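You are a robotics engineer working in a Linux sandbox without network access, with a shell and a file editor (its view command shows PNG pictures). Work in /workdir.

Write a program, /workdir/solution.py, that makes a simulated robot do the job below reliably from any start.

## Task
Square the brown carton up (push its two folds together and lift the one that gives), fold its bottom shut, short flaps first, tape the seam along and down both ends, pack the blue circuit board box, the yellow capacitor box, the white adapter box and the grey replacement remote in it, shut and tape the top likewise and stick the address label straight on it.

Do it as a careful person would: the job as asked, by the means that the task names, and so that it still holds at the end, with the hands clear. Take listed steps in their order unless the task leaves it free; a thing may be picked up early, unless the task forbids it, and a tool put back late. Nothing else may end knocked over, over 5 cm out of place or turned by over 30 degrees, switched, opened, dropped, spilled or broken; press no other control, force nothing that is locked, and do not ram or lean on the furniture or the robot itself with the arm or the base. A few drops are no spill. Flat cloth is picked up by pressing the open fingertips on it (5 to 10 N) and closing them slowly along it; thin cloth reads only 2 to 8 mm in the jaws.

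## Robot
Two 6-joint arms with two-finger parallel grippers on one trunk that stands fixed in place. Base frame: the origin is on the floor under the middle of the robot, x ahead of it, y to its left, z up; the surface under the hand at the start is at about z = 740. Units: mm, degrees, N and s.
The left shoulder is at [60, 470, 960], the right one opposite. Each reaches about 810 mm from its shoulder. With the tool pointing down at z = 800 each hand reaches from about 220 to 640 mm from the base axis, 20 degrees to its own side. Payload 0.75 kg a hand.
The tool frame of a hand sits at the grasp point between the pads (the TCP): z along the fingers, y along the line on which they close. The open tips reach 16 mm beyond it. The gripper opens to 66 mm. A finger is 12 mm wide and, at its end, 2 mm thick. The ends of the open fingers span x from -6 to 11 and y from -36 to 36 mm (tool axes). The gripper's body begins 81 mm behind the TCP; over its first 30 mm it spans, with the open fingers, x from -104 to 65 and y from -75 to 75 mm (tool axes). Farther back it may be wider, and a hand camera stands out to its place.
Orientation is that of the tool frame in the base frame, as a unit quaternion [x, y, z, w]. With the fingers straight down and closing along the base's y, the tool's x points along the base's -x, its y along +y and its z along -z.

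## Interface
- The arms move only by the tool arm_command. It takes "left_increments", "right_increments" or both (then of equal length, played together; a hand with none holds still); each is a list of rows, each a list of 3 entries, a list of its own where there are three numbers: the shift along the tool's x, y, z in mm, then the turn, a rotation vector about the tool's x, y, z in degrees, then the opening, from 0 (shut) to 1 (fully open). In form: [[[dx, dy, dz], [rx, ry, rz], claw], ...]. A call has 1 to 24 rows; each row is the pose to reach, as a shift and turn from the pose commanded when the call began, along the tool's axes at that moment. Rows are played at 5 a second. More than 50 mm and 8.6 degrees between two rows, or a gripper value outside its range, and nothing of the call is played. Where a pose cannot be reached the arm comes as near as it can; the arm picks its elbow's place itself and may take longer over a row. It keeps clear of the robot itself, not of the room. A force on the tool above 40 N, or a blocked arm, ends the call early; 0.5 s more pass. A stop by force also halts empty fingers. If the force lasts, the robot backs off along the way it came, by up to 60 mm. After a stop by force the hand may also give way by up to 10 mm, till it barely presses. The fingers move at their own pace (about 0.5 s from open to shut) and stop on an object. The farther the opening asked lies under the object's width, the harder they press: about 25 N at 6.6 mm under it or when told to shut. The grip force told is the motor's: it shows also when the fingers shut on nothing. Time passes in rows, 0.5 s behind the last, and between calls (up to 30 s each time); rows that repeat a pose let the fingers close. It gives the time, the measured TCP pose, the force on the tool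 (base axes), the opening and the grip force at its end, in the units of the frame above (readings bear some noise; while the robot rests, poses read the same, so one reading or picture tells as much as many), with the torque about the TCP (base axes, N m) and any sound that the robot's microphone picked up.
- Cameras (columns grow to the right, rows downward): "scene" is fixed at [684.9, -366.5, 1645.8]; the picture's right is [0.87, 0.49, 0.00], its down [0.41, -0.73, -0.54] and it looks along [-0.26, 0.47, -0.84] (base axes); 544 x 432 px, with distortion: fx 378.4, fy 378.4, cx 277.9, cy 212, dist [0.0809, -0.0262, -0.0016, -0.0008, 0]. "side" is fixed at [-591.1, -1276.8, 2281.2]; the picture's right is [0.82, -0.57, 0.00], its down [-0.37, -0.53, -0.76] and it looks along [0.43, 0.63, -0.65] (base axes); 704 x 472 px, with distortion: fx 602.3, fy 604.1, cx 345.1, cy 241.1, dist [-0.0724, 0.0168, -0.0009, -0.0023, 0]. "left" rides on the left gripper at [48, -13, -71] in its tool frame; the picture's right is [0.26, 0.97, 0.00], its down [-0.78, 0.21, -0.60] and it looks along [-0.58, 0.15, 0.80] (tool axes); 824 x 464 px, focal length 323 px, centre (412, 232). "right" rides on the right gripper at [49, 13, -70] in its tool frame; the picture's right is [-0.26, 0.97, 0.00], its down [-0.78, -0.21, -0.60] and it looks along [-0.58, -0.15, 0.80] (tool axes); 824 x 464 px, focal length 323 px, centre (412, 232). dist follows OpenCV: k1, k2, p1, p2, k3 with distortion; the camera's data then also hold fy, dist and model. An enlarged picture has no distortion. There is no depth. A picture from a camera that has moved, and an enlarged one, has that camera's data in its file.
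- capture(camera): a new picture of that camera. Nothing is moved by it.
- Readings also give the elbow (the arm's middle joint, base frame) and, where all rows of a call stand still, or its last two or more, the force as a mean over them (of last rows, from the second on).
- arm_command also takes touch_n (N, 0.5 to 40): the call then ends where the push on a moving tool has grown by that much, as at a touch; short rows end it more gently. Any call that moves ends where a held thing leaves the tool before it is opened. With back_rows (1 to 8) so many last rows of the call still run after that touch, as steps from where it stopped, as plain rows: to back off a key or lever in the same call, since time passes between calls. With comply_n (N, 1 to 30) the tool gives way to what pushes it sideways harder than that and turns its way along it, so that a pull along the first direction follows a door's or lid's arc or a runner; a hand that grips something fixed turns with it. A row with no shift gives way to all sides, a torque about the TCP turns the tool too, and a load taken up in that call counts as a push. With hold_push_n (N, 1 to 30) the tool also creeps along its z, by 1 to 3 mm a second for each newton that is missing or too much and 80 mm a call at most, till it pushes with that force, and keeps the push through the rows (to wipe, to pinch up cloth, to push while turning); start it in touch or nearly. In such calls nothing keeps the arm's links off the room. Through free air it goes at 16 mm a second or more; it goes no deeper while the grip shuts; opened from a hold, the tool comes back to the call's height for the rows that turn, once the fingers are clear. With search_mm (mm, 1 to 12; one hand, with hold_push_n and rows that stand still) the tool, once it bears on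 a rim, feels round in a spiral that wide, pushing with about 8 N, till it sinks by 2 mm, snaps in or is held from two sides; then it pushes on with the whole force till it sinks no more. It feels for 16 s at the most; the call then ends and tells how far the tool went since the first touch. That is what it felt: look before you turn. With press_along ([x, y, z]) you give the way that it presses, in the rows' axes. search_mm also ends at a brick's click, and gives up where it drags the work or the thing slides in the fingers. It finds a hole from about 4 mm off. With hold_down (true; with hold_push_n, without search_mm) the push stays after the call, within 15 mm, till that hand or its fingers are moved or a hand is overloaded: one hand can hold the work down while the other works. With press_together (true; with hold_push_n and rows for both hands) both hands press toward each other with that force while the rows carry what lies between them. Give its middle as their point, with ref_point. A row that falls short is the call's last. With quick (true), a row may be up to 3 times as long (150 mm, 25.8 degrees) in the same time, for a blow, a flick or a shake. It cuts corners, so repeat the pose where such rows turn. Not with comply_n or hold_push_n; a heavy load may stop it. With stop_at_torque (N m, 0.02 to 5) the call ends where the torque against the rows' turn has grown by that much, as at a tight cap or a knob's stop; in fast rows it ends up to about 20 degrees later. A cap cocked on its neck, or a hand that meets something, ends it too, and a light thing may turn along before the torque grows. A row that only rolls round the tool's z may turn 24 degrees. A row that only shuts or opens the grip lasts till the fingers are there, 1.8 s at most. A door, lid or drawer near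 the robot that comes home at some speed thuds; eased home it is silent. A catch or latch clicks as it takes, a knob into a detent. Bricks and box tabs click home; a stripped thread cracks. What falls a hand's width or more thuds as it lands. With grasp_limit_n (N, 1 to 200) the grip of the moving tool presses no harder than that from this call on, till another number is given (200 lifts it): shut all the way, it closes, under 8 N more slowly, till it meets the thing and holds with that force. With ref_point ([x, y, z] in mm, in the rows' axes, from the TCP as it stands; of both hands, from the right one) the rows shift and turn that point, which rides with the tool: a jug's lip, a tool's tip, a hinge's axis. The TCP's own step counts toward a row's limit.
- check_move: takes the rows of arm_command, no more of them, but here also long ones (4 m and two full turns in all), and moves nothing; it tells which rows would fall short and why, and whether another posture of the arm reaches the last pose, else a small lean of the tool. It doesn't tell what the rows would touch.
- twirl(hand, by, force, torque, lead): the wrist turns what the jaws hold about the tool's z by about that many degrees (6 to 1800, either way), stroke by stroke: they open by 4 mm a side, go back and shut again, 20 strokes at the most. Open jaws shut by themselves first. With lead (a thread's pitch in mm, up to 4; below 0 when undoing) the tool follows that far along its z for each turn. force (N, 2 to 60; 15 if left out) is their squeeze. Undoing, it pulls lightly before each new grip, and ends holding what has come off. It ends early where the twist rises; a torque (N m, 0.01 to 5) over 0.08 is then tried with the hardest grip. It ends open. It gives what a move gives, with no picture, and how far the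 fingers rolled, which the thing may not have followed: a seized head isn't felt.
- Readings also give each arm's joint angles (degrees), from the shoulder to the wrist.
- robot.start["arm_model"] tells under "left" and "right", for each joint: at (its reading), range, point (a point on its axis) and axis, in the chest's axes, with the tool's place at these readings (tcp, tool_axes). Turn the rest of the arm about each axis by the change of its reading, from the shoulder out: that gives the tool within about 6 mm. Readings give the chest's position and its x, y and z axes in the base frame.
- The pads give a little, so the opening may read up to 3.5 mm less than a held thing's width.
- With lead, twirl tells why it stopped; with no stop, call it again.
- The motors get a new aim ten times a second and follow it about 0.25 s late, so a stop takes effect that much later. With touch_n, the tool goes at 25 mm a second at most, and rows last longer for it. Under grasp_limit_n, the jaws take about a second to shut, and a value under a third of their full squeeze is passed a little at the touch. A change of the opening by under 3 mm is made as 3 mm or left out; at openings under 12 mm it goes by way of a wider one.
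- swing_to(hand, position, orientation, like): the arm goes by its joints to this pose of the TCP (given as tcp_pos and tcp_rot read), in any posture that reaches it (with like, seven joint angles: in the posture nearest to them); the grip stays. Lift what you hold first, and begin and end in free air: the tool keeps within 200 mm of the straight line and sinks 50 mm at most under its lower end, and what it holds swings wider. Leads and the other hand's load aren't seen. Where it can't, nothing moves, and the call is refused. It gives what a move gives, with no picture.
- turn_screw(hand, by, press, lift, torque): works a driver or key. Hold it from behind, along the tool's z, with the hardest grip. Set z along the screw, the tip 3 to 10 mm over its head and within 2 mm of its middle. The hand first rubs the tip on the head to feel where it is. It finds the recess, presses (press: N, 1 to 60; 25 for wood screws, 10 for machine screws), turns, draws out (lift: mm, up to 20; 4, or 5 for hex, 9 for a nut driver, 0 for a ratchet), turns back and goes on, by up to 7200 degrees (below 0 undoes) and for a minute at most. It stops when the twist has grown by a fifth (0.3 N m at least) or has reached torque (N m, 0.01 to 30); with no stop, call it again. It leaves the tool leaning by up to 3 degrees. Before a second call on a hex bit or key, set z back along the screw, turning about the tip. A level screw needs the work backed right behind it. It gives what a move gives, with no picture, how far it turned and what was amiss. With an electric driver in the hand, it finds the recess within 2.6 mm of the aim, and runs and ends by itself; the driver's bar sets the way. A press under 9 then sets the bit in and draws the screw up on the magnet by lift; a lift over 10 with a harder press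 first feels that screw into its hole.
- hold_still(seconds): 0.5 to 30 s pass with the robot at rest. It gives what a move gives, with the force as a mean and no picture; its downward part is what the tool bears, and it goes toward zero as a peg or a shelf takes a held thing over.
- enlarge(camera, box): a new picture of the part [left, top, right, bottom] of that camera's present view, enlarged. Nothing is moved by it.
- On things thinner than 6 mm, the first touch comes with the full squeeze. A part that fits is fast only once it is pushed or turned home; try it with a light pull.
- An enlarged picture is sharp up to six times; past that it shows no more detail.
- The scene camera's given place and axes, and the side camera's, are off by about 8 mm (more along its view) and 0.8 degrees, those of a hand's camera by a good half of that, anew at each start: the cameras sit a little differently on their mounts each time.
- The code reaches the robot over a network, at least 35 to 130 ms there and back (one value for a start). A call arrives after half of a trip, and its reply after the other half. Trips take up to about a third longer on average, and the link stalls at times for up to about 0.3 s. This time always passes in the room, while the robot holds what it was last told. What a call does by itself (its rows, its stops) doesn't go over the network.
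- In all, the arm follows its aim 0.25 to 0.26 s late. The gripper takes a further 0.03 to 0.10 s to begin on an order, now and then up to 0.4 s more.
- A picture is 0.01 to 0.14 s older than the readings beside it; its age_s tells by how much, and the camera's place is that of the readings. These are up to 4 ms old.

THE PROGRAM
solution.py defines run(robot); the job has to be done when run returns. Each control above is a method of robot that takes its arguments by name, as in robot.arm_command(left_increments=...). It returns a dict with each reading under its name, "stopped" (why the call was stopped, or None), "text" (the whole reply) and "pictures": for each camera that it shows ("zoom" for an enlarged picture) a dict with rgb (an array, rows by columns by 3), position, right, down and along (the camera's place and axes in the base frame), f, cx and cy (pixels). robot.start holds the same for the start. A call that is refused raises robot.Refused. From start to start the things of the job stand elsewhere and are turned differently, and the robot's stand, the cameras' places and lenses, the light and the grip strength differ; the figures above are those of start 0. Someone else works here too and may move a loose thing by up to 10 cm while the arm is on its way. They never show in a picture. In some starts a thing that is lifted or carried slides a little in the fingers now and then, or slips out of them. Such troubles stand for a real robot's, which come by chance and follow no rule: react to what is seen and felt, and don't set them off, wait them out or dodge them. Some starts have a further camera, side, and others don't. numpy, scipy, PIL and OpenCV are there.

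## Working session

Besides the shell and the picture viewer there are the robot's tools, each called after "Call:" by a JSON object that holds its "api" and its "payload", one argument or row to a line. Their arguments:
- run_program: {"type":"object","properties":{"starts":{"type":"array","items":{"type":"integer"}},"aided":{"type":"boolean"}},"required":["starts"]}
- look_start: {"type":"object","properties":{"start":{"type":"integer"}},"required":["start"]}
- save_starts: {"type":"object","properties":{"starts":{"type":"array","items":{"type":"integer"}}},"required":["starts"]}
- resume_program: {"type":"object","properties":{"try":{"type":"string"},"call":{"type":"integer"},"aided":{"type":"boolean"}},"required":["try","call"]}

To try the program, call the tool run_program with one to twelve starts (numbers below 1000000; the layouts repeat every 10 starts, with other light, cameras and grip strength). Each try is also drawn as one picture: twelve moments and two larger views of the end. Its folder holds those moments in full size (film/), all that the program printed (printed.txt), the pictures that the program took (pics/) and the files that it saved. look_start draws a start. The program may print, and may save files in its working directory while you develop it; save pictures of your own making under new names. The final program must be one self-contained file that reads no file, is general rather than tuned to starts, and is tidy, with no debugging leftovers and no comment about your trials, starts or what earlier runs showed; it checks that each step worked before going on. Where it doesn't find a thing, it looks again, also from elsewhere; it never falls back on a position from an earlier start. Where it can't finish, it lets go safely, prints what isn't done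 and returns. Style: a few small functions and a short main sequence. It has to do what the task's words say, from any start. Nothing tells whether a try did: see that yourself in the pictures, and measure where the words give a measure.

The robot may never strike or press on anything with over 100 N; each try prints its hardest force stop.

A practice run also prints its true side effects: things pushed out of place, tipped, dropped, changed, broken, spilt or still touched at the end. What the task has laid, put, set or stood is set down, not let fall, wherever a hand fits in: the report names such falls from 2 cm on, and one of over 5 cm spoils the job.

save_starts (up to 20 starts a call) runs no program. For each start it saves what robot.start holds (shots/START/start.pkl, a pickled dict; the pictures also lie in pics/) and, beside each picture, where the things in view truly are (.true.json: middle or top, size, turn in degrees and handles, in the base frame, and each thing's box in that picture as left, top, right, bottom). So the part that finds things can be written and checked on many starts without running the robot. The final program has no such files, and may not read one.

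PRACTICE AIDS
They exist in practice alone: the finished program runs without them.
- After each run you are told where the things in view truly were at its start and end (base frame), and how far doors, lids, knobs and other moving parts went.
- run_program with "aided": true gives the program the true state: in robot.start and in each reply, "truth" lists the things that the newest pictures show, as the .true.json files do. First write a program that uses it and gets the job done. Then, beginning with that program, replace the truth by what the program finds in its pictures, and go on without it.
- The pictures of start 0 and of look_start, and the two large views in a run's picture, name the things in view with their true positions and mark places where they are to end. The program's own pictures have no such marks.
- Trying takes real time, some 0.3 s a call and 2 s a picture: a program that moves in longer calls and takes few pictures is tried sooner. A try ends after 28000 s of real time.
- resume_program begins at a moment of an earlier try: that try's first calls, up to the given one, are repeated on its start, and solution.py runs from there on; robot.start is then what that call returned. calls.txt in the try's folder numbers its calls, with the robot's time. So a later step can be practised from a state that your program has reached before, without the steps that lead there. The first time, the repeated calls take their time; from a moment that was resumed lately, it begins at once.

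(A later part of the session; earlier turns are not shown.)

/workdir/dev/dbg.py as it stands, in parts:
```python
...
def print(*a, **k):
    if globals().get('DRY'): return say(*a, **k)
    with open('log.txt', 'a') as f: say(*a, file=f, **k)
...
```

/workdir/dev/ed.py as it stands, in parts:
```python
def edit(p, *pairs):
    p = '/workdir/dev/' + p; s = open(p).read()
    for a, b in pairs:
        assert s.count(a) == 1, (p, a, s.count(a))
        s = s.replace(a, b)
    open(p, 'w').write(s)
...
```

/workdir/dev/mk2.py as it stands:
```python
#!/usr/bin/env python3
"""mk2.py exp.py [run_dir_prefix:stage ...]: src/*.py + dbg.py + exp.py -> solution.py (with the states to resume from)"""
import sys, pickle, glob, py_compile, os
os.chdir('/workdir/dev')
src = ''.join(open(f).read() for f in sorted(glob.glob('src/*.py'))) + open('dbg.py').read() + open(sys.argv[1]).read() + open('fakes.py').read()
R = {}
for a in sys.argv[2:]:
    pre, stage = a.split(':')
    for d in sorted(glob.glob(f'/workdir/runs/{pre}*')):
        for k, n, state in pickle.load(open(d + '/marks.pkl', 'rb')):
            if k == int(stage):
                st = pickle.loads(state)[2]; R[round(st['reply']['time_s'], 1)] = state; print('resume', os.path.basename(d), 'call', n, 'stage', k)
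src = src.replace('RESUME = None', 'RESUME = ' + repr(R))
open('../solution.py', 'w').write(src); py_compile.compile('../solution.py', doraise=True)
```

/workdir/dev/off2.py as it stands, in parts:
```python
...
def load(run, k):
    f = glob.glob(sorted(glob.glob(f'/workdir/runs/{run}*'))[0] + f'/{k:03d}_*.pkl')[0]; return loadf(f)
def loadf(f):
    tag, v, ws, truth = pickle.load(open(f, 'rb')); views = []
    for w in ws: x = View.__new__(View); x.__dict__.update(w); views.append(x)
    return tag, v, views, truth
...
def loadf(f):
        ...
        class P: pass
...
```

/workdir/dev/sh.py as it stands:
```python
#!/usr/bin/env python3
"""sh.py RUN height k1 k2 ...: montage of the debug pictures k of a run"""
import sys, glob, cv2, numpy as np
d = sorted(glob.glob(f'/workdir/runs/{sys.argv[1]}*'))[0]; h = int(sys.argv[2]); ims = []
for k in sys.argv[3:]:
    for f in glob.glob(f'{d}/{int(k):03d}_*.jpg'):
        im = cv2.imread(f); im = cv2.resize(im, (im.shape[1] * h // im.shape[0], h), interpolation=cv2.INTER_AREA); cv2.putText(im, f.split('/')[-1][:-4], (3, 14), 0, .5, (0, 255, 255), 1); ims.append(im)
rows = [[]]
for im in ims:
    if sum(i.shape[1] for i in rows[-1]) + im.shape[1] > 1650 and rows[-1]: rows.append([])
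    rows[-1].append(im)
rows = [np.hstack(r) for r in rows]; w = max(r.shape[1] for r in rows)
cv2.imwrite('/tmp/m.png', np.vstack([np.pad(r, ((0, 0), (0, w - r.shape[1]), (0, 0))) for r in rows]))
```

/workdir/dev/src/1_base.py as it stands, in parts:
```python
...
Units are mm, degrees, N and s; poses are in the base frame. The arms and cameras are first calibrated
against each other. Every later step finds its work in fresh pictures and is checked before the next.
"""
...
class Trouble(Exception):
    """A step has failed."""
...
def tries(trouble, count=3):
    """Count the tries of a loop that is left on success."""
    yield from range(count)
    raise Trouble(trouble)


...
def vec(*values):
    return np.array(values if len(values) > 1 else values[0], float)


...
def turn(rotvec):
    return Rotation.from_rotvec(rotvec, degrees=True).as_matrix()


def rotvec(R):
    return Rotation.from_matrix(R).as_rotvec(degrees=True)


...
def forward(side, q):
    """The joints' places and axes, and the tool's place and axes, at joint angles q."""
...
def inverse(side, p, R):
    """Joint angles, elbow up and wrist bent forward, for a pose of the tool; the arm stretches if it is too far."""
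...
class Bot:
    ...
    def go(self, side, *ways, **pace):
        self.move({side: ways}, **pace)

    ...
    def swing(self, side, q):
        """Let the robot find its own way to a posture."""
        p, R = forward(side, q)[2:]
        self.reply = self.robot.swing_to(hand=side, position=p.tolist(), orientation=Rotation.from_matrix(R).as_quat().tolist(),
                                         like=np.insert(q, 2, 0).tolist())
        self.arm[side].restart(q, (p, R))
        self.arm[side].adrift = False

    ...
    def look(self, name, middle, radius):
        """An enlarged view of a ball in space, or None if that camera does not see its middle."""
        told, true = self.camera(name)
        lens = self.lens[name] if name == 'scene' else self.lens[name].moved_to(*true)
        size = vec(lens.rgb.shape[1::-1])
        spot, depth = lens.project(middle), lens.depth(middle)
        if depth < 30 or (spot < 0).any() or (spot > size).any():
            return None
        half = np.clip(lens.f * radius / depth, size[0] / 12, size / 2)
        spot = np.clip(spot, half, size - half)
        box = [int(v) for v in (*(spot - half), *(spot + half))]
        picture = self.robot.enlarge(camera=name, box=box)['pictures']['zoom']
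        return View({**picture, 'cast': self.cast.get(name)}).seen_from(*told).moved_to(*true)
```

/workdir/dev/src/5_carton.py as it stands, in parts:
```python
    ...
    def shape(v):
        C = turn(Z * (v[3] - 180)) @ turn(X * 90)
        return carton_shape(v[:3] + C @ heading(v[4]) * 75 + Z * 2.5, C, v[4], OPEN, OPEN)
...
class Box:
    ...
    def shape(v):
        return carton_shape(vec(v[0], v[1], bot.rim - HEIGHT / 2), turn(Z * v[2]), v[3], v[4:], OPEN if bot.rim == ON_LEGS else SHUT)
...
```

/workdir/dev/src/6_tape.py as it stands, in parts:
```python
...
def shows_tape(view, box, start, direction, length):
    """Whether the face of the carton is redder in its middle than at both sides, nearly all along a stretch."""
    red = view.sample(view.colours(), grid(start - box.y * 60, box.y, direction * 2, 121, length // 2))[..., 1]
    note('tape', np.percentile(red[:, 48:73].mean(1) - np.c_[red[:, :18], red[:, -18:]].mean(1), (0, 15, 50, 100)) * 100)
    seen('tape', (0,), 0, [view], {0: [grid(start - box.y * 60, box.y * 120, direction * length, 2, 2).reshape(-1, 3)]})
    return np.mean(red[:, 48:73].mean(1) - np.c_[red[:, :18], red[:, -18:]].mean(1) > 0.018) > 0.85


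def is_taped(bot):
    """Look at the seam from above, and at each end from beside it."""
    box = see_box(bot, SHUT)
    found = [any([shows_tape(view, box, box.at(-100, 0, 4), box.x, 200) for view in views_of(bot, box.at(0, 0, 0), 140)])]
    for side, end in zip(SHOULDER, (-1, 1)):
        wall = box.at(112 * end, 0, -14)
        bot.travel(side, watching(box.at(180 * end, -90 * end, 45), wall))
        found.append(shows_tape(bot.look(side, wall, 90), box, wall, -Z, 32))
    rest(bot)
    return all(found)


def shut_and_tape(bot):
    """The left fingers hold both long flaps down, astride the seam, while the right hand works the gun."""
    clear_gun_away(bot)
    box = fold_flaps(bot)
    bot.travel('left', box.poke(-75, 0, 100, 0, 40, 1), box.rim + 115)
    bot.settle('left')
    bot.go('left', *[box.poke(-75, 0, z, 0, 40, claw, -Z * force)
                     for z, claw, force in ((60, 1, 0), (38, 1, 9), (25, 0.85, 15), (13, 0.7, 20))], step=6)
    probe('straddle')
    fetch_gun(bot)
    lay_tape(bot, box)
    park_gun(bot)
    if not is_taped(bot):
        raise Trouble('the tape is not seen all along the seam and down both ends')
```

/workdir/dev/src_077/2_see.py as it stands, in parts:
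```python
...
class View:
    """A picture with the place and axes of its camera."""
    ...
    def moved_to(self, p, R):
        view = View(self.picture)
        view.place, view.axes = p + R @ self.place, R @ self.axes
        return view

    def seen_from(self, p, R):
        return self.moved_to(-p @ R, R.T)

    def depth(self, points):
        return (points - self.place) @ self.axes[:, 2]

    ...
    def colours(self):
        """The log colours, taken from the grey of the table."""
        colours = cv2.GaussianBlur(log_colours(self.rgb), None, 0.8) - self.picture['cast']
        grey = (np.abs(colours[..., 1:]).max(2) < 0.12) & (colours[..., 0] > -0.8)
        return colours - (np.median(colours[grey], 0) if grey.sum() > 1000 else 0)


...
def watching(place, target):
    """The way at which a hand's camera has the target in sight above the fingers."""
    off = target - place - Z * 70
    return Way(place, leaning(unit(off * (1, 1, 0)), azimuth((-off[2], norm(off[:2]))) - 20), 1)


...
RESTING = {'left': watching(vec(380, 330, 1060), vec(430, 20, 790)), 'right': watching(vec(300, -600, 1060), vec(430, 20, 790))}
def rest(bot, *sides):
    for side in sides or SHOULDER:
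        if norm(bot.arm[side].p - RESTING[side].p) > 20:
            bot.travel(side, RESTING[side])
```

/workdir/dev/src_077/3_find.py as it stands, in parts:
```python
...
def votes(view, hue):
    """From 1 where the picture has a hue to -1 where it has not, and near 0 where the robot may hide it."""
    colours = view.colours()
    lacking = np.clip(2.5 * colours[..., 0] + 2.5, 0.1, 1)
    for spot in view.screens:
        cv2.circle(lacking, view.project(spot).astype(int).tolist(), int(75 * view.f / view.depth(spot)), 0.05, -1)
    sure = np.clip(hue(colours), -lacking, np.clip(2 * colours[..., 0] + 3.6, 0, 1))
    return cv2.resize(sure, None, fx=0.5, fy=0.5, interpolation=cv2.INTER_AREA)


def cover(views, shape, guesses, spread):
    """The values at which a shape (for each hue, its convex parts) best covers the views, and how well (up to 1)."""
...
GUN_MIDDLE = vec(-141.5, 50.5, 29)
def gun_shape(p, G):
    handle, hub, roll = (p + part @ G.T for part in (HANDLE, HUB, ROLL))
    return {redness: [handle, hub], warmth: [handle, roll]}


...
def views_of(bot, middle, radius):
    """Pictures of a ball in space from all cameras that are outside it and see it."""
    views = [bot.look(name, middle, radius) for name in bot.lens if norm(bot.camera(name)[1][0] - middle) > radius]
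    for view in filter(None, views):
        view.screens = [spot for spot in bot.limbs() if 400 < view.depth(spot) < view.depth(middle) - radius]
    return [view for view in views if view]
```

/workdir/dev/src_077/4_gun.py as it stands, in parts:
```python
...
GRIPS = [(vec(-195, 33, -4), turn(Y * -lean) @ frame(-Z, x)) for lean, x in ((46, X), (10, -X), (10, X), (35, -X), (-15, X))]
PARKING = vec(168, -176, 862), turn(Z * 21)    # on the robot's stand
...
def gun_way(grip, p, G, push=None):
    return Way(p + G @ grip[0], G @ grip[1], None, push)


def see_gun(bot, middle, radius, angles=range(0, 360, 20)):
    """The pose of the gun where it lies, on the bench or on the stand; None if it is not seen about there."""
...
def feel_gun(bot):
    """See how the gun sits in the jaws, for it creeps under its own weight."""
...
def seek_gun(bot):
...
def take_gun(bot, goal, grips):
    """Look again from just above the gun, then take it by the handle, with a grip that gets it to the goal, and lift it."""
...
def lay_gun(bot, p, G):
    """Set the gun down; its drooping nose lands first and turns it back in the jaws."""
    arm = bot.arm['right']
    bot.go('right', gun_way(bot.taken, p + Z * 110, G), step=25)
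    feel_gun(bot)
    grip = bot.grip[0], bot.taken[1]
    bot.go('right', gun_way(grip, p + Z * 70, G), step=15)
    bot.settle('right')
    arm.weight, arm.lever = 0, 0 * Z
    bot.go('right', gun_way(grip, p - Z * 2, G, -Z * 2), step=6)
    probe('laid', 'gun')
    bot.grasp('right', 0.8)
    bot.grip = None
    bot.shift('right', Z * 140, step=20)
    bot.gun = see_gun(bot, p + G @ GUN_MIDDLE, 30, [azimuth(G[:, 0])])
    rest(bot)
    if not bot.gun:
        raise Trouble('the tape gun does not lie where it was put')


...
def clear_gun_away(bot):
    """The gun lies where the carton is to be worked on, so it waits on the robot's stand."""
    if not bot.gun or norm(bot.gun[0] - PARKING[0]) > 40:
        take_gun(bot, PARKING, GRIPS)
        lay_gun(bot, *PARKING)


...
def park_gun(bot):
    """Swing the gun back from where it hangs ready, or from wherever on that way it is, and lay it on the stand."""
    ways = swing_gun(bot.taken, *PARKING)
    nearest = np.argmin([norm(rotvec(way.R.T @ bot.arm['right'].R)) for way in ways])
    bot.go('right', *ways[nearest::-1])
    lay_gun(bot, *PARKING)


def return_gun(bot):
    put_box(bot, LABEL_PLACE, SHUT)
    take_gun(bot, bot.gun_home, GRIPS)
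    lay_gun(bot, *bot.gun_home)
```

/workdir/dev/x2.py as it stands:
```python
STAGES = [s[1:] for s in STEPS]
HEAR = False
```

View /tmp/m.png

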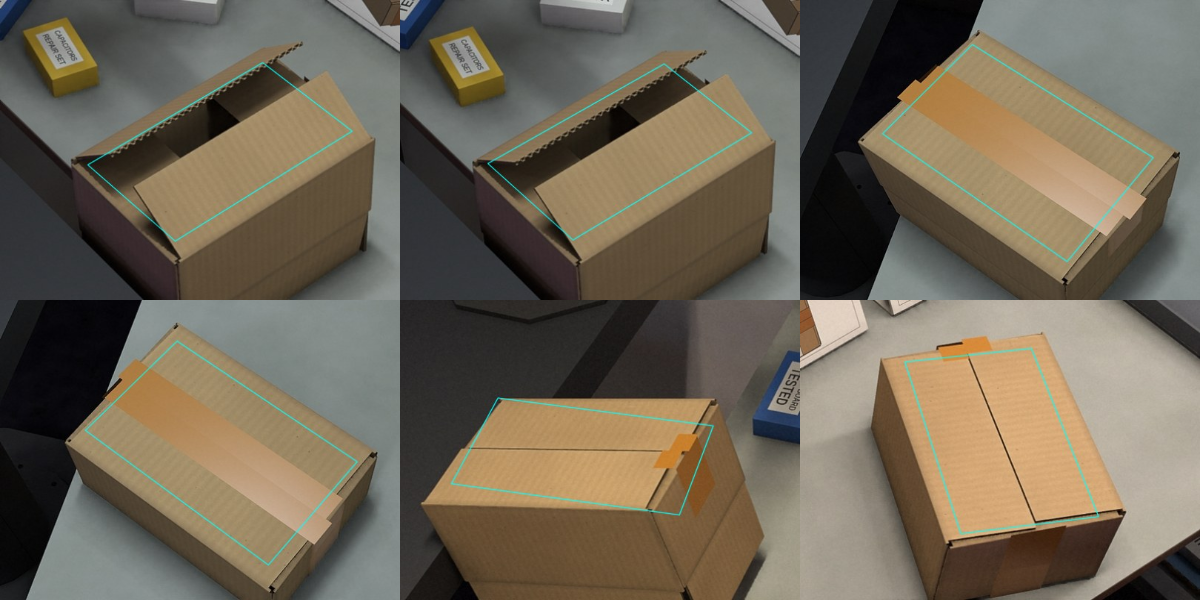

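```bash
cd /workdir/dev && cp -r src src_078 && python3 - <<'E'
from ed import edit
edit('src/1_base.py',
("""        return View({**picture, 'cast': self.cast.get(name)}).seen_from(*told).moved_to(*true)
""","""        view = View({**picture, 'cast': self.cast.get(name)}).seen_from(*told).moved_to(*true)
        view.screens = [spot for spot in self.limbs() if 400 < view.depth(spot) < depth]
        return view
"""))
edit('src/3_find.py',
("""    for view in filter(None, views):
        view.screens = [spot for spot in bot.limbs() if 400 < view.depth(spot) < view.depth(middle) - radius]
""",""),
("and near 0 where the robot may hide it.", "and near 0 where glare or the robot may hide it."),
("lacking = np.clip(2.5 * colours[..., 0] + 2.5, 0.1, 1)", "lacking = np.clip(np.minimum(2.5 * colours[..., 0] + 2.5, 25 - view.rgb[..., 0] / 10), 0.1, 1)"))
edit('src/4_gun.py',
("""    bot.go('right', gun_way(bot.taken, p + Z * 110, G), step=25)
    feel_gun(bot)
""","""    bot.go('right', gun_way(bot.taken, p + Z * 110, G), step=25)
    with contextlib.suppress(Trouble):
        feel_gun(bot)
"""),
("""    rest(bot)
    if not bot.gun:
        raise Trouble('the tape gun does not lie where it was put')
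""","""    rest(bot)


def move_gun(bot, p, G):
    \"\"\"Carry the gun to a place, until it is seen to lie there.\"\"\"
    for _ in tries('the tape gun does not stay where it is put', 4):
        bot.gun = bot.gun or seek_gun(bot)
        if norm(bot.gun[0] - p) < 35 and norm(rotvec(G.T @ bot.gun[1])) < 15:
            return
        take_gun(bot, (p, G), GRIPS)
        lay_gun(bot, p, G)
"""),
("""    if not bot.gun or norm(bot.gun[0] - PARKING[0]) > 40:
        take_gun(bot, PARKING, GRIPS)
        lay_gun(bot, *PARKING)
""","""    move_gun(bot, *PARKING)
"""),
("""    take_gun(bot, bot.gun_home, GRIPS)
    lay_gun(bot, *bot.gun_home)
""","""    move_gun(bot, *bot.gun_home)
"""))
edit('src/6_tape.py',
("121, length // 2))[..., 1]", "121, length // 2)) @ (0, 1, 0.4)"),
("> 0.018)", "> 0.03)"),
("""    park_gun(bot)
    if not is_taped(bot):""", """    park_gun(bot)
    clear_gun_away(bot)
    if not is_taped(bot):"""))
E
cat > /tmp/ev.py <<'E'
exec(open('/workdir/dev/off2.py').read())
import multiprocessing as mp
def one(f):
    tag,v,views,truth=loadf(f)
    def pose(v): return v[:3] - turn(Z * v[3]) @ GUN_MIDDLE, turn(Z * v[3])
    w,q=cover(views, lambda v: gun_shape(*pose(v)), [v+(8,-8,0,4)], (20,20,4,10))
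    return f[-25:], q, norm(w[:3]-v[:3]), w[3]-v[3], [int(np.percentile(x.rgb[...,0],99.9)) for x in views]
fs=[f for f in sorted(glob.glob('/workdir/runs/078_start[36][!6]/*_gun.pkl')) if not ('60/14' in f and f[-11:-8]<'146')]
with mp.Pool(8) as P: R=P.map(one,fs)
R.sort(key=lambda r:r[1]); print(len(R))
for r in R[:8]: print(r[0], np.round(r[1:4],2), r[4])
print('max shift', sorted(round(r[2],1) for r in R)[-6:], sorted(round(abs(r[3]),1) for r in R)[-4:])
# start 36 with the arm masks
def limbs(right):
    poses=[forward(s,inverse(s,w.p,w.R)) for s,w in (('left',RESTING['left']),('right',right))]
    return np.vstack([np.linspace(a, b, 7) for places, _, tool, _ in poses for a, b in zip(places, [*places[1:], tool])])
for k,spot,right in ((1,vec(460,-150,800),RESTING['right']),(2,vec(460,-150,800),None),(4,vec(400,-280,800),None)):
    right=right or watching(vec(spot[0] / 3 + 130, spot[1] - 150, 1060), spot)
    tag,v,views,truth=load('078_start36',k)
    for view in views: view.screens=[s for s in limbs(right) if 400<view.depth(s)<view.depth(spot)]
    class B:
        def look(self,name,*a): return views[name=='right']
    def seen(tag,v,q,*a): print(k,v,round(q,2))
    see_gun(B(),spot,150)
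E
OMP_NUM_THREADS=1 python3 /tmp/ev.py; nproc; grep -n "STOP 1906" -B3 -A2 ../runs/078_start64/log.txt | cut -c1-170
```

```text
95
s/078_start60/151_gun.pkl [ 0.76  0.1  -0.04] [255, 246]
s/078_start60/006_gun.pkl [ 0.76  0.16 -0.02] [251, 246]
s/078_start60/051_gun.pkl [0.81 0.21 0.05] [255, 249]
s/078_start38/050_gun.pkl [ 0.87  0.06 -0.03] [255, 241]
s/078_start64/002_gun.pkl [ 0.88  0.36 -0.02] [195, 223]
s/078_start60/138_gun.pkl [ 0.88  1.11 -0.22] [255, 255]
s/078_start60/181_gun.pkl [ 0.88  0.85 -0.06] [253, 252]
s/078_start38/134_gun.pkl [ 0.88  0.11 -0.01] [253, 255]
max shift [np.float64(1.3), np.float64(1.7), np.float64(2.1), np.float64(2.2), np.float64(2.2), np.float64(2.3)] [np.float64(0.2), np.float64(0.2), np.float64(0.3), np.float64(0.8)]
1 [ 515.63 -126.05  799.91  346.78] 0.87
2 [ 517.29 -126.63  796.39  346.36] 0.9
4 [ 516.84 -124.06  797.02  346.8 ] 0.8
2
174-144 1893s lift l:e[-2  2 12]F[ 3 -1  0]w65 ROLLER[-282 -304   24] lean85 tilt85 yaw122 c[453  50 792]y180t90 red ta[  21 -182  885]y21.0t5 bt90 rt90 w88 ft90 lt90 bb9
175-145 1899s held [-184.9   34.5  -20.8    3.4  -17.7   -1.7] q0.93 1 | red ta[ 411 -111  882]y-5.0t6
176-146 1905s laid r:e[ 6  6 17]F[-10 -14  28]w22  c[453  50 792]y180t90 red ta[ 428 -103  769]y-5.0t0 fb90 ft90 w88 rt90 lb90 bb90 lt90 bt90
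177:STOP 1906.4 stopped in row 1 (right hand): the force on the tool passed its limit at 40 N (the readings are from after the stop); the commande
178-147 1910s gun [ 429.  -106.2  796.7   -3.7] q0.88 2 | red ta[ 428 -102  769]y-4.0t0
179--- 16 stick_label
```

```bash
cd /workdir/runs && for d in 07[78]_start*; do grep -h -B1 " laid .*r:e" $d/log.txt | grep -v "^--" | paste - - | grep held | sed -E 's/.*held \[ *([-0-9.]+) +([-0-9.]+) +([-0-9.]+) +([-0-9.]+) +([-0-9.]+).*r:e(\[[^]]*\]).*/z\3 ry\5 e\6;/' | tr '\n' ' '; done | fold -w 200; echo; cat 07[78]_start*/log.txt | grep -B1 " laid " | grep " held " | sed -E 's/.*held \[ *([-0-9.]+) +([-0-9.]+) +([-0-9.]+).*/\3/' | sort -n | awk '{a[NR]=$1} END{print NR; for(i=1;i<=8;i++) printf "%s ",a[i]; for(i=NR-5;i<=NR;i++) printf "%s ",a[i]}'; cd ../dev; ./sh.py 078_start64 330 144 145 146
```

```text
z-14. ry-15.7 e[ 3  4 16]; z-19.1 ry-19. e[ 6  3 15]; z-5.7 ry3.6 e[-2 -1  3]; z0.9 ry4.8 e[-6  0 -2]; z-6. ry-6.6 e[1 2 5]; z-5. ry2. e[ 0 -3  1]; z-16.9 ry-16.5 e[ 2  5 12]; z-25.2 ry-48.3 e[ 8  9 2
3]; z-1.9 ry3.2 e[-4 -1 -2]; z-1.4 ry5.7 e[ 0 -3 -1]; z-14.4 ry-17.2 e[ 2  3 11]; z-6.7 ry2.2 e[1 2 3]; z-10.4 ry-15.4 e[2 4 7]; z-2.8 ry-3.3 e[-2 -2  2]; z0.6 ry6.9 e[ 0 -3  1]; z-4.3 ry-7.8 e[-1  1 
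 1]; z-8.1 ry-2.1 e[ 3 -1  6]; z-20.8 ry-17.7 e[ 6  6 17]; z-23.1 ry-46. e[ 6  5 19]; z0. ry2.8 e[-1 -2  0]; z-11.4 ry-14.5 e[2 0 8]; z-18.4 ry-16.6 e[ 4  5 15]; z-0.3 ry-0.2 e[ 0 -3 -1]; 
94
-25.2 -23.1 -20.8 -19.1 -18.4 -16.9 -14.4 -14. 0.6 0.7 0.9 2.5 2.6 3.9 
```

View /tmp/m.png

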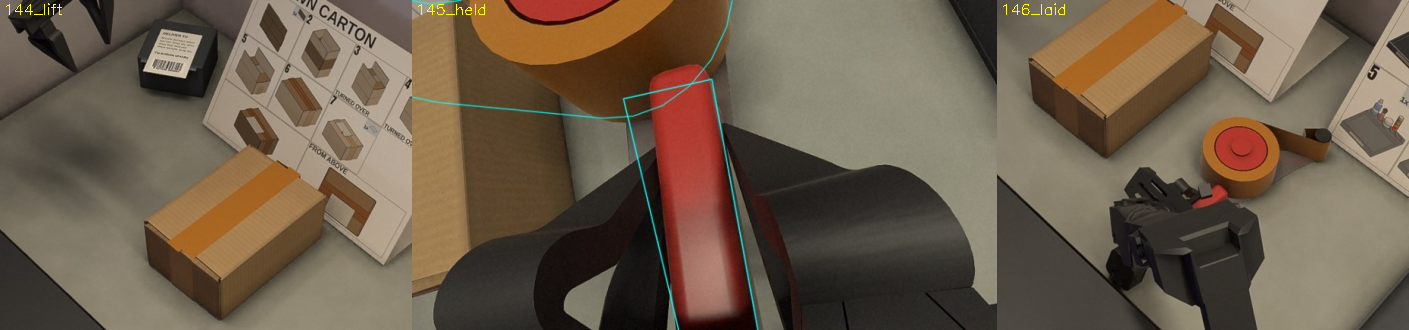

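```bash
cd /workdir/dev && python3 - <<'E'
from ed import edit
edit('src/4_gun.py',
("""    with contextlib.suppress(Trouble):
        feel_gun(bot)
    grip = bot.grip[0], bot.taken[1]
    bot.go('right', gun_way(grip, p + Z * 70, G), step=15)
""","""    bot.go('right', gun_way(bot.taken, p + Z * 70, G), step=15)
"""),
("gun_way(grip, p - Z * 2, G, -Z * 2)", "gun_way(bot.taken, p - Z * 2, G, -Z * 2)"))
E
sed -n '/^def lay_gun/,/^def swing_gun/p' src/4_gun.py; cd ../runs; for d in 07[678]_start*; do grep -h " held \[" $d/log.txt | sed -E 's/.*held \[ *([-0-9.]+) +([-0-9.]+) +([-0-9.]+) +([-0-9.]+) +([-0-9.]+).*red ta\[ *([-0-9]+).*t([0-9]+)$/\3 \5 \7/' | awk '$3>40 && ($1<-7 || $1>5 || $2<-3 || $2>14){printf "%s ", $0";"}'; done; echo; grep -h -A3 "STOP 2[89]" 078_start6[14]/log.txt | cut -c1-150; grep -h -B3 "STOP 2[89]" 078_start6[14]/log.txt | cut -c1-150
```

```text
def lay_gun(bot, p, G):
    """Set the gun down; its drooping nose lands first and turns it back in the jaws."""
    arm = bot.arm['right']
    bot.go('right', gun_way(bot.taken, p + Z * 110, G), step=25)
    bot.go('right', gun_way(bot.taken, p + Z * 70, G), step=15)
    bot.settle('right')
    arm.weight, arm.lever = 0, 0 * Z
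    bot.go('right', gun_way(bot.taken, p - Z * 2, G, -Z * 2), step=6)
    probe('laid', 'gun')
    bot.grasp('right', 0.8)
    bot.grip = None
    bot.shift('right', Z * 140, step=20)
    bot.gun = see_gun(bot, p + G @ GUN_MIDDLE, 30, [azimuth(G[:, 0])])
    rest(bot)


def move_gun(bot, p, G):
    """Carry the gun to a place, until it is seen to lie there."""
    for _ in tries('the tape gun does not stay where it is put', 4):
        bot.gun = bot.gun or seek_gun(bot)
        if norm(bot.gun[0] - p) < 35 and norm(rotvec(G.T @ bot.gun[1])) < 15:
            return
        take_gun(bot, (p, G), GRIPS)
        lay_gun(bot, p, G)


def swing_gun(grip, p, G):
-1.7 -6.9 96; -8.2 3.6 53; -7.1 4.7 93; -7.9 4. 90; -7.4 2.9 91; -8. 4.3 53; -7.1 4.8 92; -8.6 4.2 88; -8.9 4.9 93; 2.9 -13.4 84; 0.3 -3.5 91; 0.3 -3.1 91; 
STOP 289.7 stopped in row 6 (left hand): the force on the tool passed its limit at 40 N (the readings are from after the stop); the commanded
12 294s lift l:e[ 8 -9  9]F[-2  1  2]w53 r:e[-5  9 10]F[-2 -2 -5]w53  w2
13 299s up l:e[ 6 -8  9]F[ 2 -1  3]w53 r:e[-13  16  17]F[-13 -11  -2]w53  w2
14 314s lying [446.1 124.3 740.9 108.4   3.1] q0.95 3 | c[440 133 742]y-71t0 w2
--
STOP 293.2 stopped in row 15 (right hand): the force on the tool passed its limit at 40 N (the readings are from after the stop); the command
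11 294s push l:e[ 2 -1  1]F[6 4 0]w53 r:e[2 1 2]F[ 8 -3 -5]w53  w2
12 299s lift l:e[ 3 -2  2]F[ 3  7 -4]w53 r:e[ 3  6 15]F[ 0 -8 -1]w53  c[438 140 742]y-88t0 w46
13 304s up l:e[ 4 -5  6]F[2 3 0]w53 r:e[-2  5 17]F[ -9 -14  -1]w53  c[440 136 747]y-88t2 w90
9 229s lying [438.7 217.9 740.  106.5   2.3] q0.99 3 | w2
10 263s lying [441.7 124.  741.1 109.2   2.3] q0.95 3 | c[436 131 742]y-71t0 w2
11 288s push l:e[-1  2  2]F[-16  20  22]w52 r:e[1 4 1]F[ -7 -18   5]w53  w2
STOP 289.7 stopped in row 6 (left hand): the force on the tool passed its limit at 40 N (the readings are from after the stop); the commanded
--
8 235s lying [347.8 214.6 739.6  94.8   2.5] q0.98 3 | w2
9 235s lying [347.9 214.4 739.7  94.7   2.1] q0.98 3 | w2
10 270s lying [436.  127.5 740.2  92.3   2.2] q0.97 3 | c[434 134 742]y-88t0 w2
STOP 293.2 stopped in row 15 (right hand): the force on the tool passed its limit at 40 N (the readings are from after the stop); the command
```

Call:
{"api": "save_starts", "payload": {
  "starts": [100,101,102,103,104,105,106,107,108,109,110,111,112,113,114,115,116,117,118,119]
}}

```text
shots/100: start.pkl, pics/000_scene.true.json, pics/000_right.true.json, pics/000_left.true.json, pics/000_side.true.json
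shots/101: start.pkl, pics/000_scene.true.json, pics/000_right.true.json, pics/000_left.true.json, pics/000_side.true.json
shots/102: start.pkl, pics/000_scene.true.json, pics/000_right.true.json, pics/000_left.true.json, pics/000_side.true.json
shots/103: start.pkl, pics/000_scene.true.json, pics/000_right.true.json, pics/000_left.true.json, pics/000_side.true.json
shots/104: start.pkl, pics/000_scene.true.json, pics/000_right.true.json, pics/000_left.true.json, pics/000_side.true.json
shots/105: start.pkl, pics/000_scene.true.json, pics/000_right.true.json, pics/000_left.true.json, pics/000_side.true.json
shots/106: start.pkl, pics/000_scene.true.json, pics/000_right.true.json, pics/000_left.true.json, pics/000_side.true.json
shots/107: start.pkl, pics/000_scene.true.json, pics/000_right.true.json, pics/000_left.true.json, pics/000_side.true.json
shots/108: start.pkl, pics/000_scene.true.json, pics/000_right.true.json, pics/000_left.true.json, pics/000_side.true.json
shots/109: start.pkl, pics/000_scene.true.json, pics/000_right.true.json, pics/000_left.true.json, pics/000_side.true.json
shots/110: start.pkl, pics/000_scene.true.json, pics/000_right.true.json, pics/000_left.true.json, pics/000_side.true.json
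shots/111: start.pkl, pics/000_scene.true.json, pics/000_right.true.json, pics/000_left.true.json, pics/000_side.true.json
shots/112: start.pkl, pics/000_scene.true.json, pics/000_right.true.json, pics/000_left.true.json, pics/000_side.true.json
shots/113: start.pkl, pics/000_scene.true.json, pics/000_right.true.json, pics/000_left.true.json, pics/000_side.true.json
shots/114: start.pkl, pics/000_scene.true.json, pics/000_right.true.json, pics/000_left.true.json, pics/000_side.true.json
shots/115: start.pkl, pics/000_scene.true.json, pics/000_right.true.json, pics/000_left.true.json, pics/000_side.true.json
shots/116: start.pkl, pics/000_scene.true.json, pics/000_right.true.json, pics/000_left.true.json, pics/000_side.true.json
shots/117: start.pkl, pics/000_scene.true.json, pics/000_right.true.json, pics/000_left.true.json, pics/000_side.true.json
shots/118: start.pkl, pics/000_scene.true.json, pics/000_right.true.json, pics/000_left.true.json, pics/000_side.true.json
shots/119: start.pkl, pics/000_scene.true.json, pics/000_right.true.json, pics/000_left.true.json, pics/000_side.true.json
```

Call:
{"api": "save_starts", "payload": {
  "starts": [120,121,122,123,124,125,126,127,128,129,130,131,132,133,134,135,136,137,138,139]
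}}

```text
shots/120: start.pkl, pics/000_scene.true.json, pics/000_right.true.json, pics/000_left.true.json, pics/000_side.true.json
shots/121: start.pkl, pics/000_scene.true.json, pics/000_right.true.json, pics/000_left.true.json, pics/000_side.true.json
shots/122: start.pkl, pics/000_scene.true.json, pics/000_right.true.json, pics/000_left.true.json, pics/000_side.true.json
shots/123: start.pkl, pics/000_scene.true.json, pics/000_right.true.json, pics/000_left.true.json, pics/000_side.true.json
shots/124: start.pkl, pics/000_scene.true.json, pics/000_right.true.json, pics/000_left.true.json, pics/000_side.true.json
shots/125: start.pkl, pics/000_scene.true.json, pics/000_right.true.json, pics/000_left.true.json, pics/000_side.true.json
shots/126: start.pkl, pics/000_scene.true.json, pics/000_right.true.json, pics/000_left.true.json, pics/000_side.true.json
shots/127: start.pkl, pics/000_scene.true.json, pics/000_right.true.json, pics/000_left.true.json, pics/000_side.true.json
shots/128: start.pkl, pics/000_scene.true.json, pics/000_right.true.json, pics/000_left.true.json, pics/000_side.true.json
shots/129: start.pkl, pics/000_scene.true.json, pics/000_right.true.json, pics/000_left.true.json, pics/000_side.true.json
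shots/130: start.pkl, pics/000_scene.true.json, pics/000_right.true.json, pics/000_left.true.json, pics/000_side.true.json
shots/131: start.pkl, pics/000_scene.true.json, pics/000_right.true.json, pics/000_left.true.json, pics/000_side.true.json
shots/132: start.pkl, pics/000_scene.true.json, pics/000_right.true.json, pics/000_left.true.json, pics/000_side.true.json
shots/133: start.pkl, pics/000_scene.true.json, pics/000_right.true.json, pics/000_left.true.json, pics/000_side.true.json
shots/134: start.pkl, pics/000_scene.true.json, pics/000_right.true.json, pics/000_left.true.json, pics/000_side.true.json
shots/135: start.pkl, pics/000_scene.true.json, pics/000_right.true.json, pics/000_left.true.json, pics/000_side.true.json
shots/136: start.pkl, pics/000_scene.true.json, pics/000_right.true.json, pics/000_left.true.json, pics/000_side.true.json
shots/137: start.pkl, pics/000_scene.true.json, pics/000_right.true.json, pics/000_left.true.json, pics/000_side.true.json
shots/138: start.pkl, pics/000_scene.true.json, pics/000_right.true.json, pics/000_left.true.json, pics/000_side.true.json
shots/139: start.pkl, pics/000_scene.true.json, pics/000_right.true.json, pics/000_left.true.json, pics/000_side.true.json
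```

Call:
{"api": "save_starts", "payload": {
  "starts": [140,141,142,143,144,145,146,147,148,149,150,151,152,153,154,155,156,157,158,159]
}}

```text
shots/140: start.pkl, pics/000_scene.true.json, pics/000_right.true.json, pics/000_left.true.json, pics/000_side.true.json
shots/141: start.pkl, pics/000_scene.true.json, pics/000_right.true.json, pics/000_left.true.json, pics/000_side.true.json
shots/142: start.pkl, pics/000_scene.true.json, pics/000_right.true.json, pics/000_left.true.json, pics/000_side.true.json
shots/143: start.pkl, pics/000_scene.true.json, pics/000_right.true.json, pics/000_left.true.json, pics/000_side.true.json
shots/144: start.pkl, pics/000_scene.true.json, pics/000_right.true.json, pics/000_left.true.json, pics/000_side.true.json
shots/145: start.pkl, pics/000_scene.true.json, pics/000_right.true.json, pics/000_left.true.json, pics/000_side.true.json
shots/146: start.pkl, pics/000_scene.true.json, pics/000_right.true.json, pics/000_left.true.json, pics/000_side.true.json
shots/147: start.pkl, pics/000_scene.true.json, pics/000_right.true.json, pics/000_left.true.json, pics/000_side.true.json
shots/148: start.pkl, pics/000_scene.true.json, pics/000_right.true.json, pics/000_left.true.json, pics/000_side.true.json
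shots/149: start.pkl, pics/000_scene.true.json, pics/000_right.true.json, pics/000_left.true.json, pics/000_side.true.json
shots/150: start.pkl, pics/000_scene.true.json, pics/000_right.true.json, pics/000_left.true.json, pics/000_side.true.json
shots/151: start.pkl, pics/000_scene.true.json, pics/000_right.true.json, pics/000_left.true.json, pics/000_side.true.json
shots/152: start.pkl, pics/000_scene.true.json, pics/000_right.true.json, pics/000_left.true.json, pics/000_side.true.json
shots/153: start.pkl, pics/000_scene.true.json, pics/000_right.true.json, pics/000_left.true.json, pics/000_side.true.json
shots/154: start.pkl, pics/000_scene.true.json, pics/000_right.true.json, pics/000_left.true.json, pics/000_side.true.json
shots/155: start.pkl, pics/000_scene.true.json, pics/000_right.true.json, pics/000_left.true.json, pics/000_side.true.json
shots/156: start.pkl, pics/000_scene.true.json, pics/000_right.true.json, pics/000_left.true.json, pics/000_side.true.json
shots/157: start.pkl, pics/000_scene.true.json, pics/000_right.true.json, pics/000_left.true.json, pics/000_side.true.json
shots/158: start.pkl, pics/000_scene.true.json, pics/000_right.true.json, pics/000_left.true.json, pics/000_side.true.json
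shots/159: start.pkl, pics/000_scene.true.json, pics/000_right.true.json, pics/000_left.true.json, pics/000_side.true.json
```

```bash
cd /workdir && python3 - <<'E'
import pickle, numpy as np, cv2
ims=[]
for k in range(100,160):
    s=pickle.load(open(f'shots/{k}/start.pkl','rb')); p=s['pictures']['scene']; im=np.array(p['rgb'])[...,::-1]
    h=s['pictures']['right']['rgb']
    print(k,[round(v) for v in p['position']],round(p['f']),im.shape[1],int(h.mean()),end=' | ')
    t=cv2.resize(im,(200,156),interpolation=cv2.INTER_AREA); cv2.putText(t,str(k),(2,14),0,.5,(0,255,255),1); ims.append(t)
cv2.imwrite('/tmp/m.png',np.vstack([np.hstack(ims[i:i+10]) for i in range(0,60,10)]))
E
```

```text
100 [-610, -894, 1820] 582 544 106 | 101 [679, -440, 1605] 361 544 93 | 102 [617, -432, 1660] 343 544 88 | 103 [690, -818, 1765] 542 544 95 | 104 [-7, -590, 1923] 564 544 91 | 105 [-452, -1282, 2290] 582 544 105 | 106 [279, -594, 1514] 434 544 98 | 107 [53, 121, 1785] 493 544 85 | 108 [579, -562, 1454] 408 544 109 | 109 [111, -700, 1845] 515 544 78 | 110 [480, -454, 1641] 364 544 125 | 111 [564, -596, 1476] 379 544 90 | 112 [449, -698, 1910] 481 544 105 | 113 [614, -698, 1902] 516 544 93 | 114 [580, -608, 1477] 373 544 103 | 115 [380, -656, 1890] 570 544 101 | 116 [-177, -625, 2304] 582 544 104 | 117 [155, -138, 1787] 405 544 90 | 118 [477, -504, 1541] 390 544 117 | 119 [606, -660, 1934] 475 544 94 | 120 [-220, -484, 1872] 582 544 99 | 121 [737, -650, 1880] 510 544 102 | 122 [-233, -556, 2292] 582 544 109 | 123 [714, -448, 1606] 369 544 105 | 124 [22, -290, 1685] 493 544 118 | 125 [44, -736, 1740] 582 544 81 | 126 [59, -686, 1852] 582 544 110 | 127 [532, -574, 1557] 382 544 89 | 128 [508, -545, 1492] 386 544 94 | 129 [222, -488, 1589] 394 544 94 | 130 [291, -614, 1464] 399 544 92 | 131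 [554, -537, 1547] 363 544 102 | 132 [586, -487, 1622] 345 544 78 | 133 [80, -703, 1877] 569 544 85 | 134 [607, -572, 1512] 368 544 97 | 135 [223, -465, 1566] 421 544 124 | 136 [113, -312, 1687] 466 544 85 | 137 [559, -583, 1543] 383 544 120 | 138 [631, -615, 1354] 432 544 92 | 139 [-3, -832, 1646] 582 544 106 | 140 [513, -631, 1449] 390 544 88 | 141 [585, -870, 2250] 582 544 118 | 142 [-5, -701, 1784] 546 544 90 | 143 [-36, -395, 1598] 458 544 91 | 144 [60, 145, 1801] 465 544 100 | 145 [726, -358, 1609] 366 544 97 | 146 [157, -428, 1628] 452 544 75 | 147 [605, -435, 1665] 371 544 96 | 148 [449, -494, 1554] 390 544 130 | 149 [120, -478, 1551] 389 544 95 | 150 [711, -803, 1739] 555 544 115 | 151 [720, -553, 1477] 380 544 112 | 152 [494, -598, 1518] 359 544 78 | 153 [559, -477, 1637] 366 544 80 | 154 [646, -960, 1570] 577 544 115 | 155 [195, -430, 1589] 421 544 114 | 156 [208, -588, 1493] 452 544 89 | 157 [420, -621, 1514] 388 544 109 | 158 [694, -341, 1626] 405 544 105 | 159 [235, -479, 1602] 363 544 76 | 
```

View /tmp/m.png

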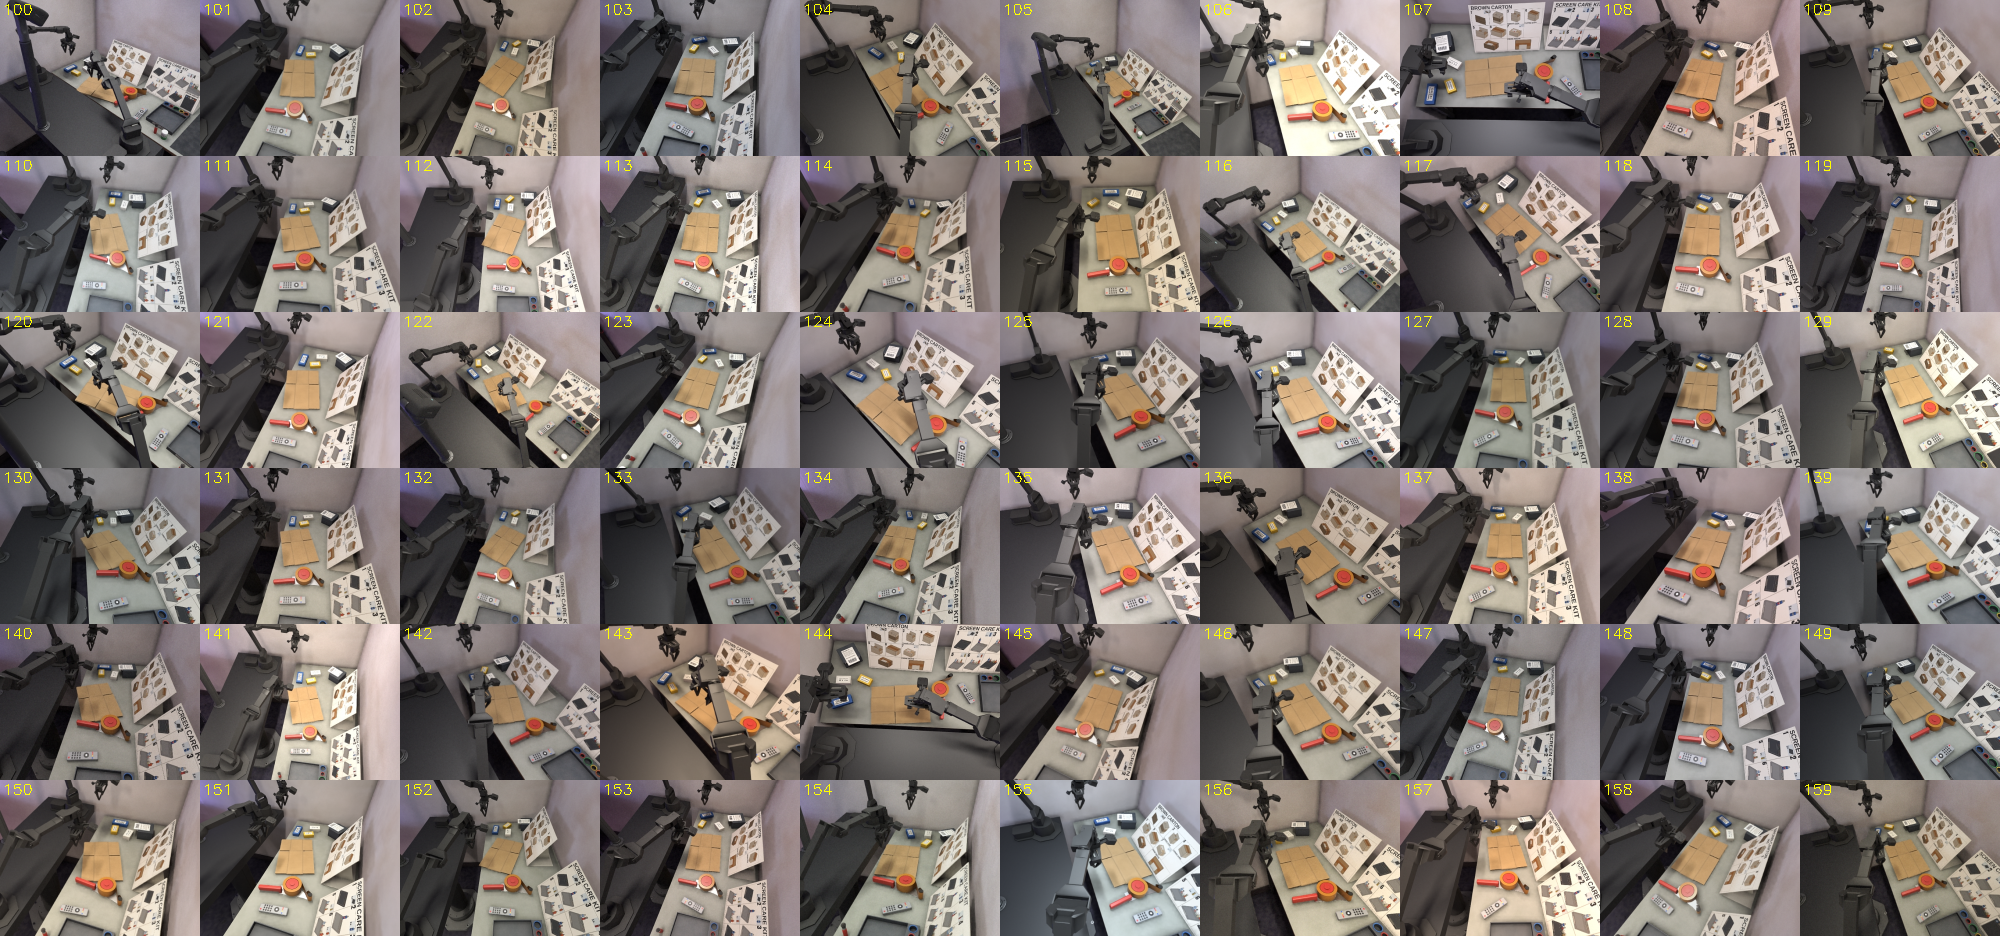

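```bash
cd /workdir/dev && ./mk2.py x2.py && timeout 500 ./dry2.py 2>&1 | tail -4 | cut -c1-200
```

```text
 dry done 516 calls 1256 s
```

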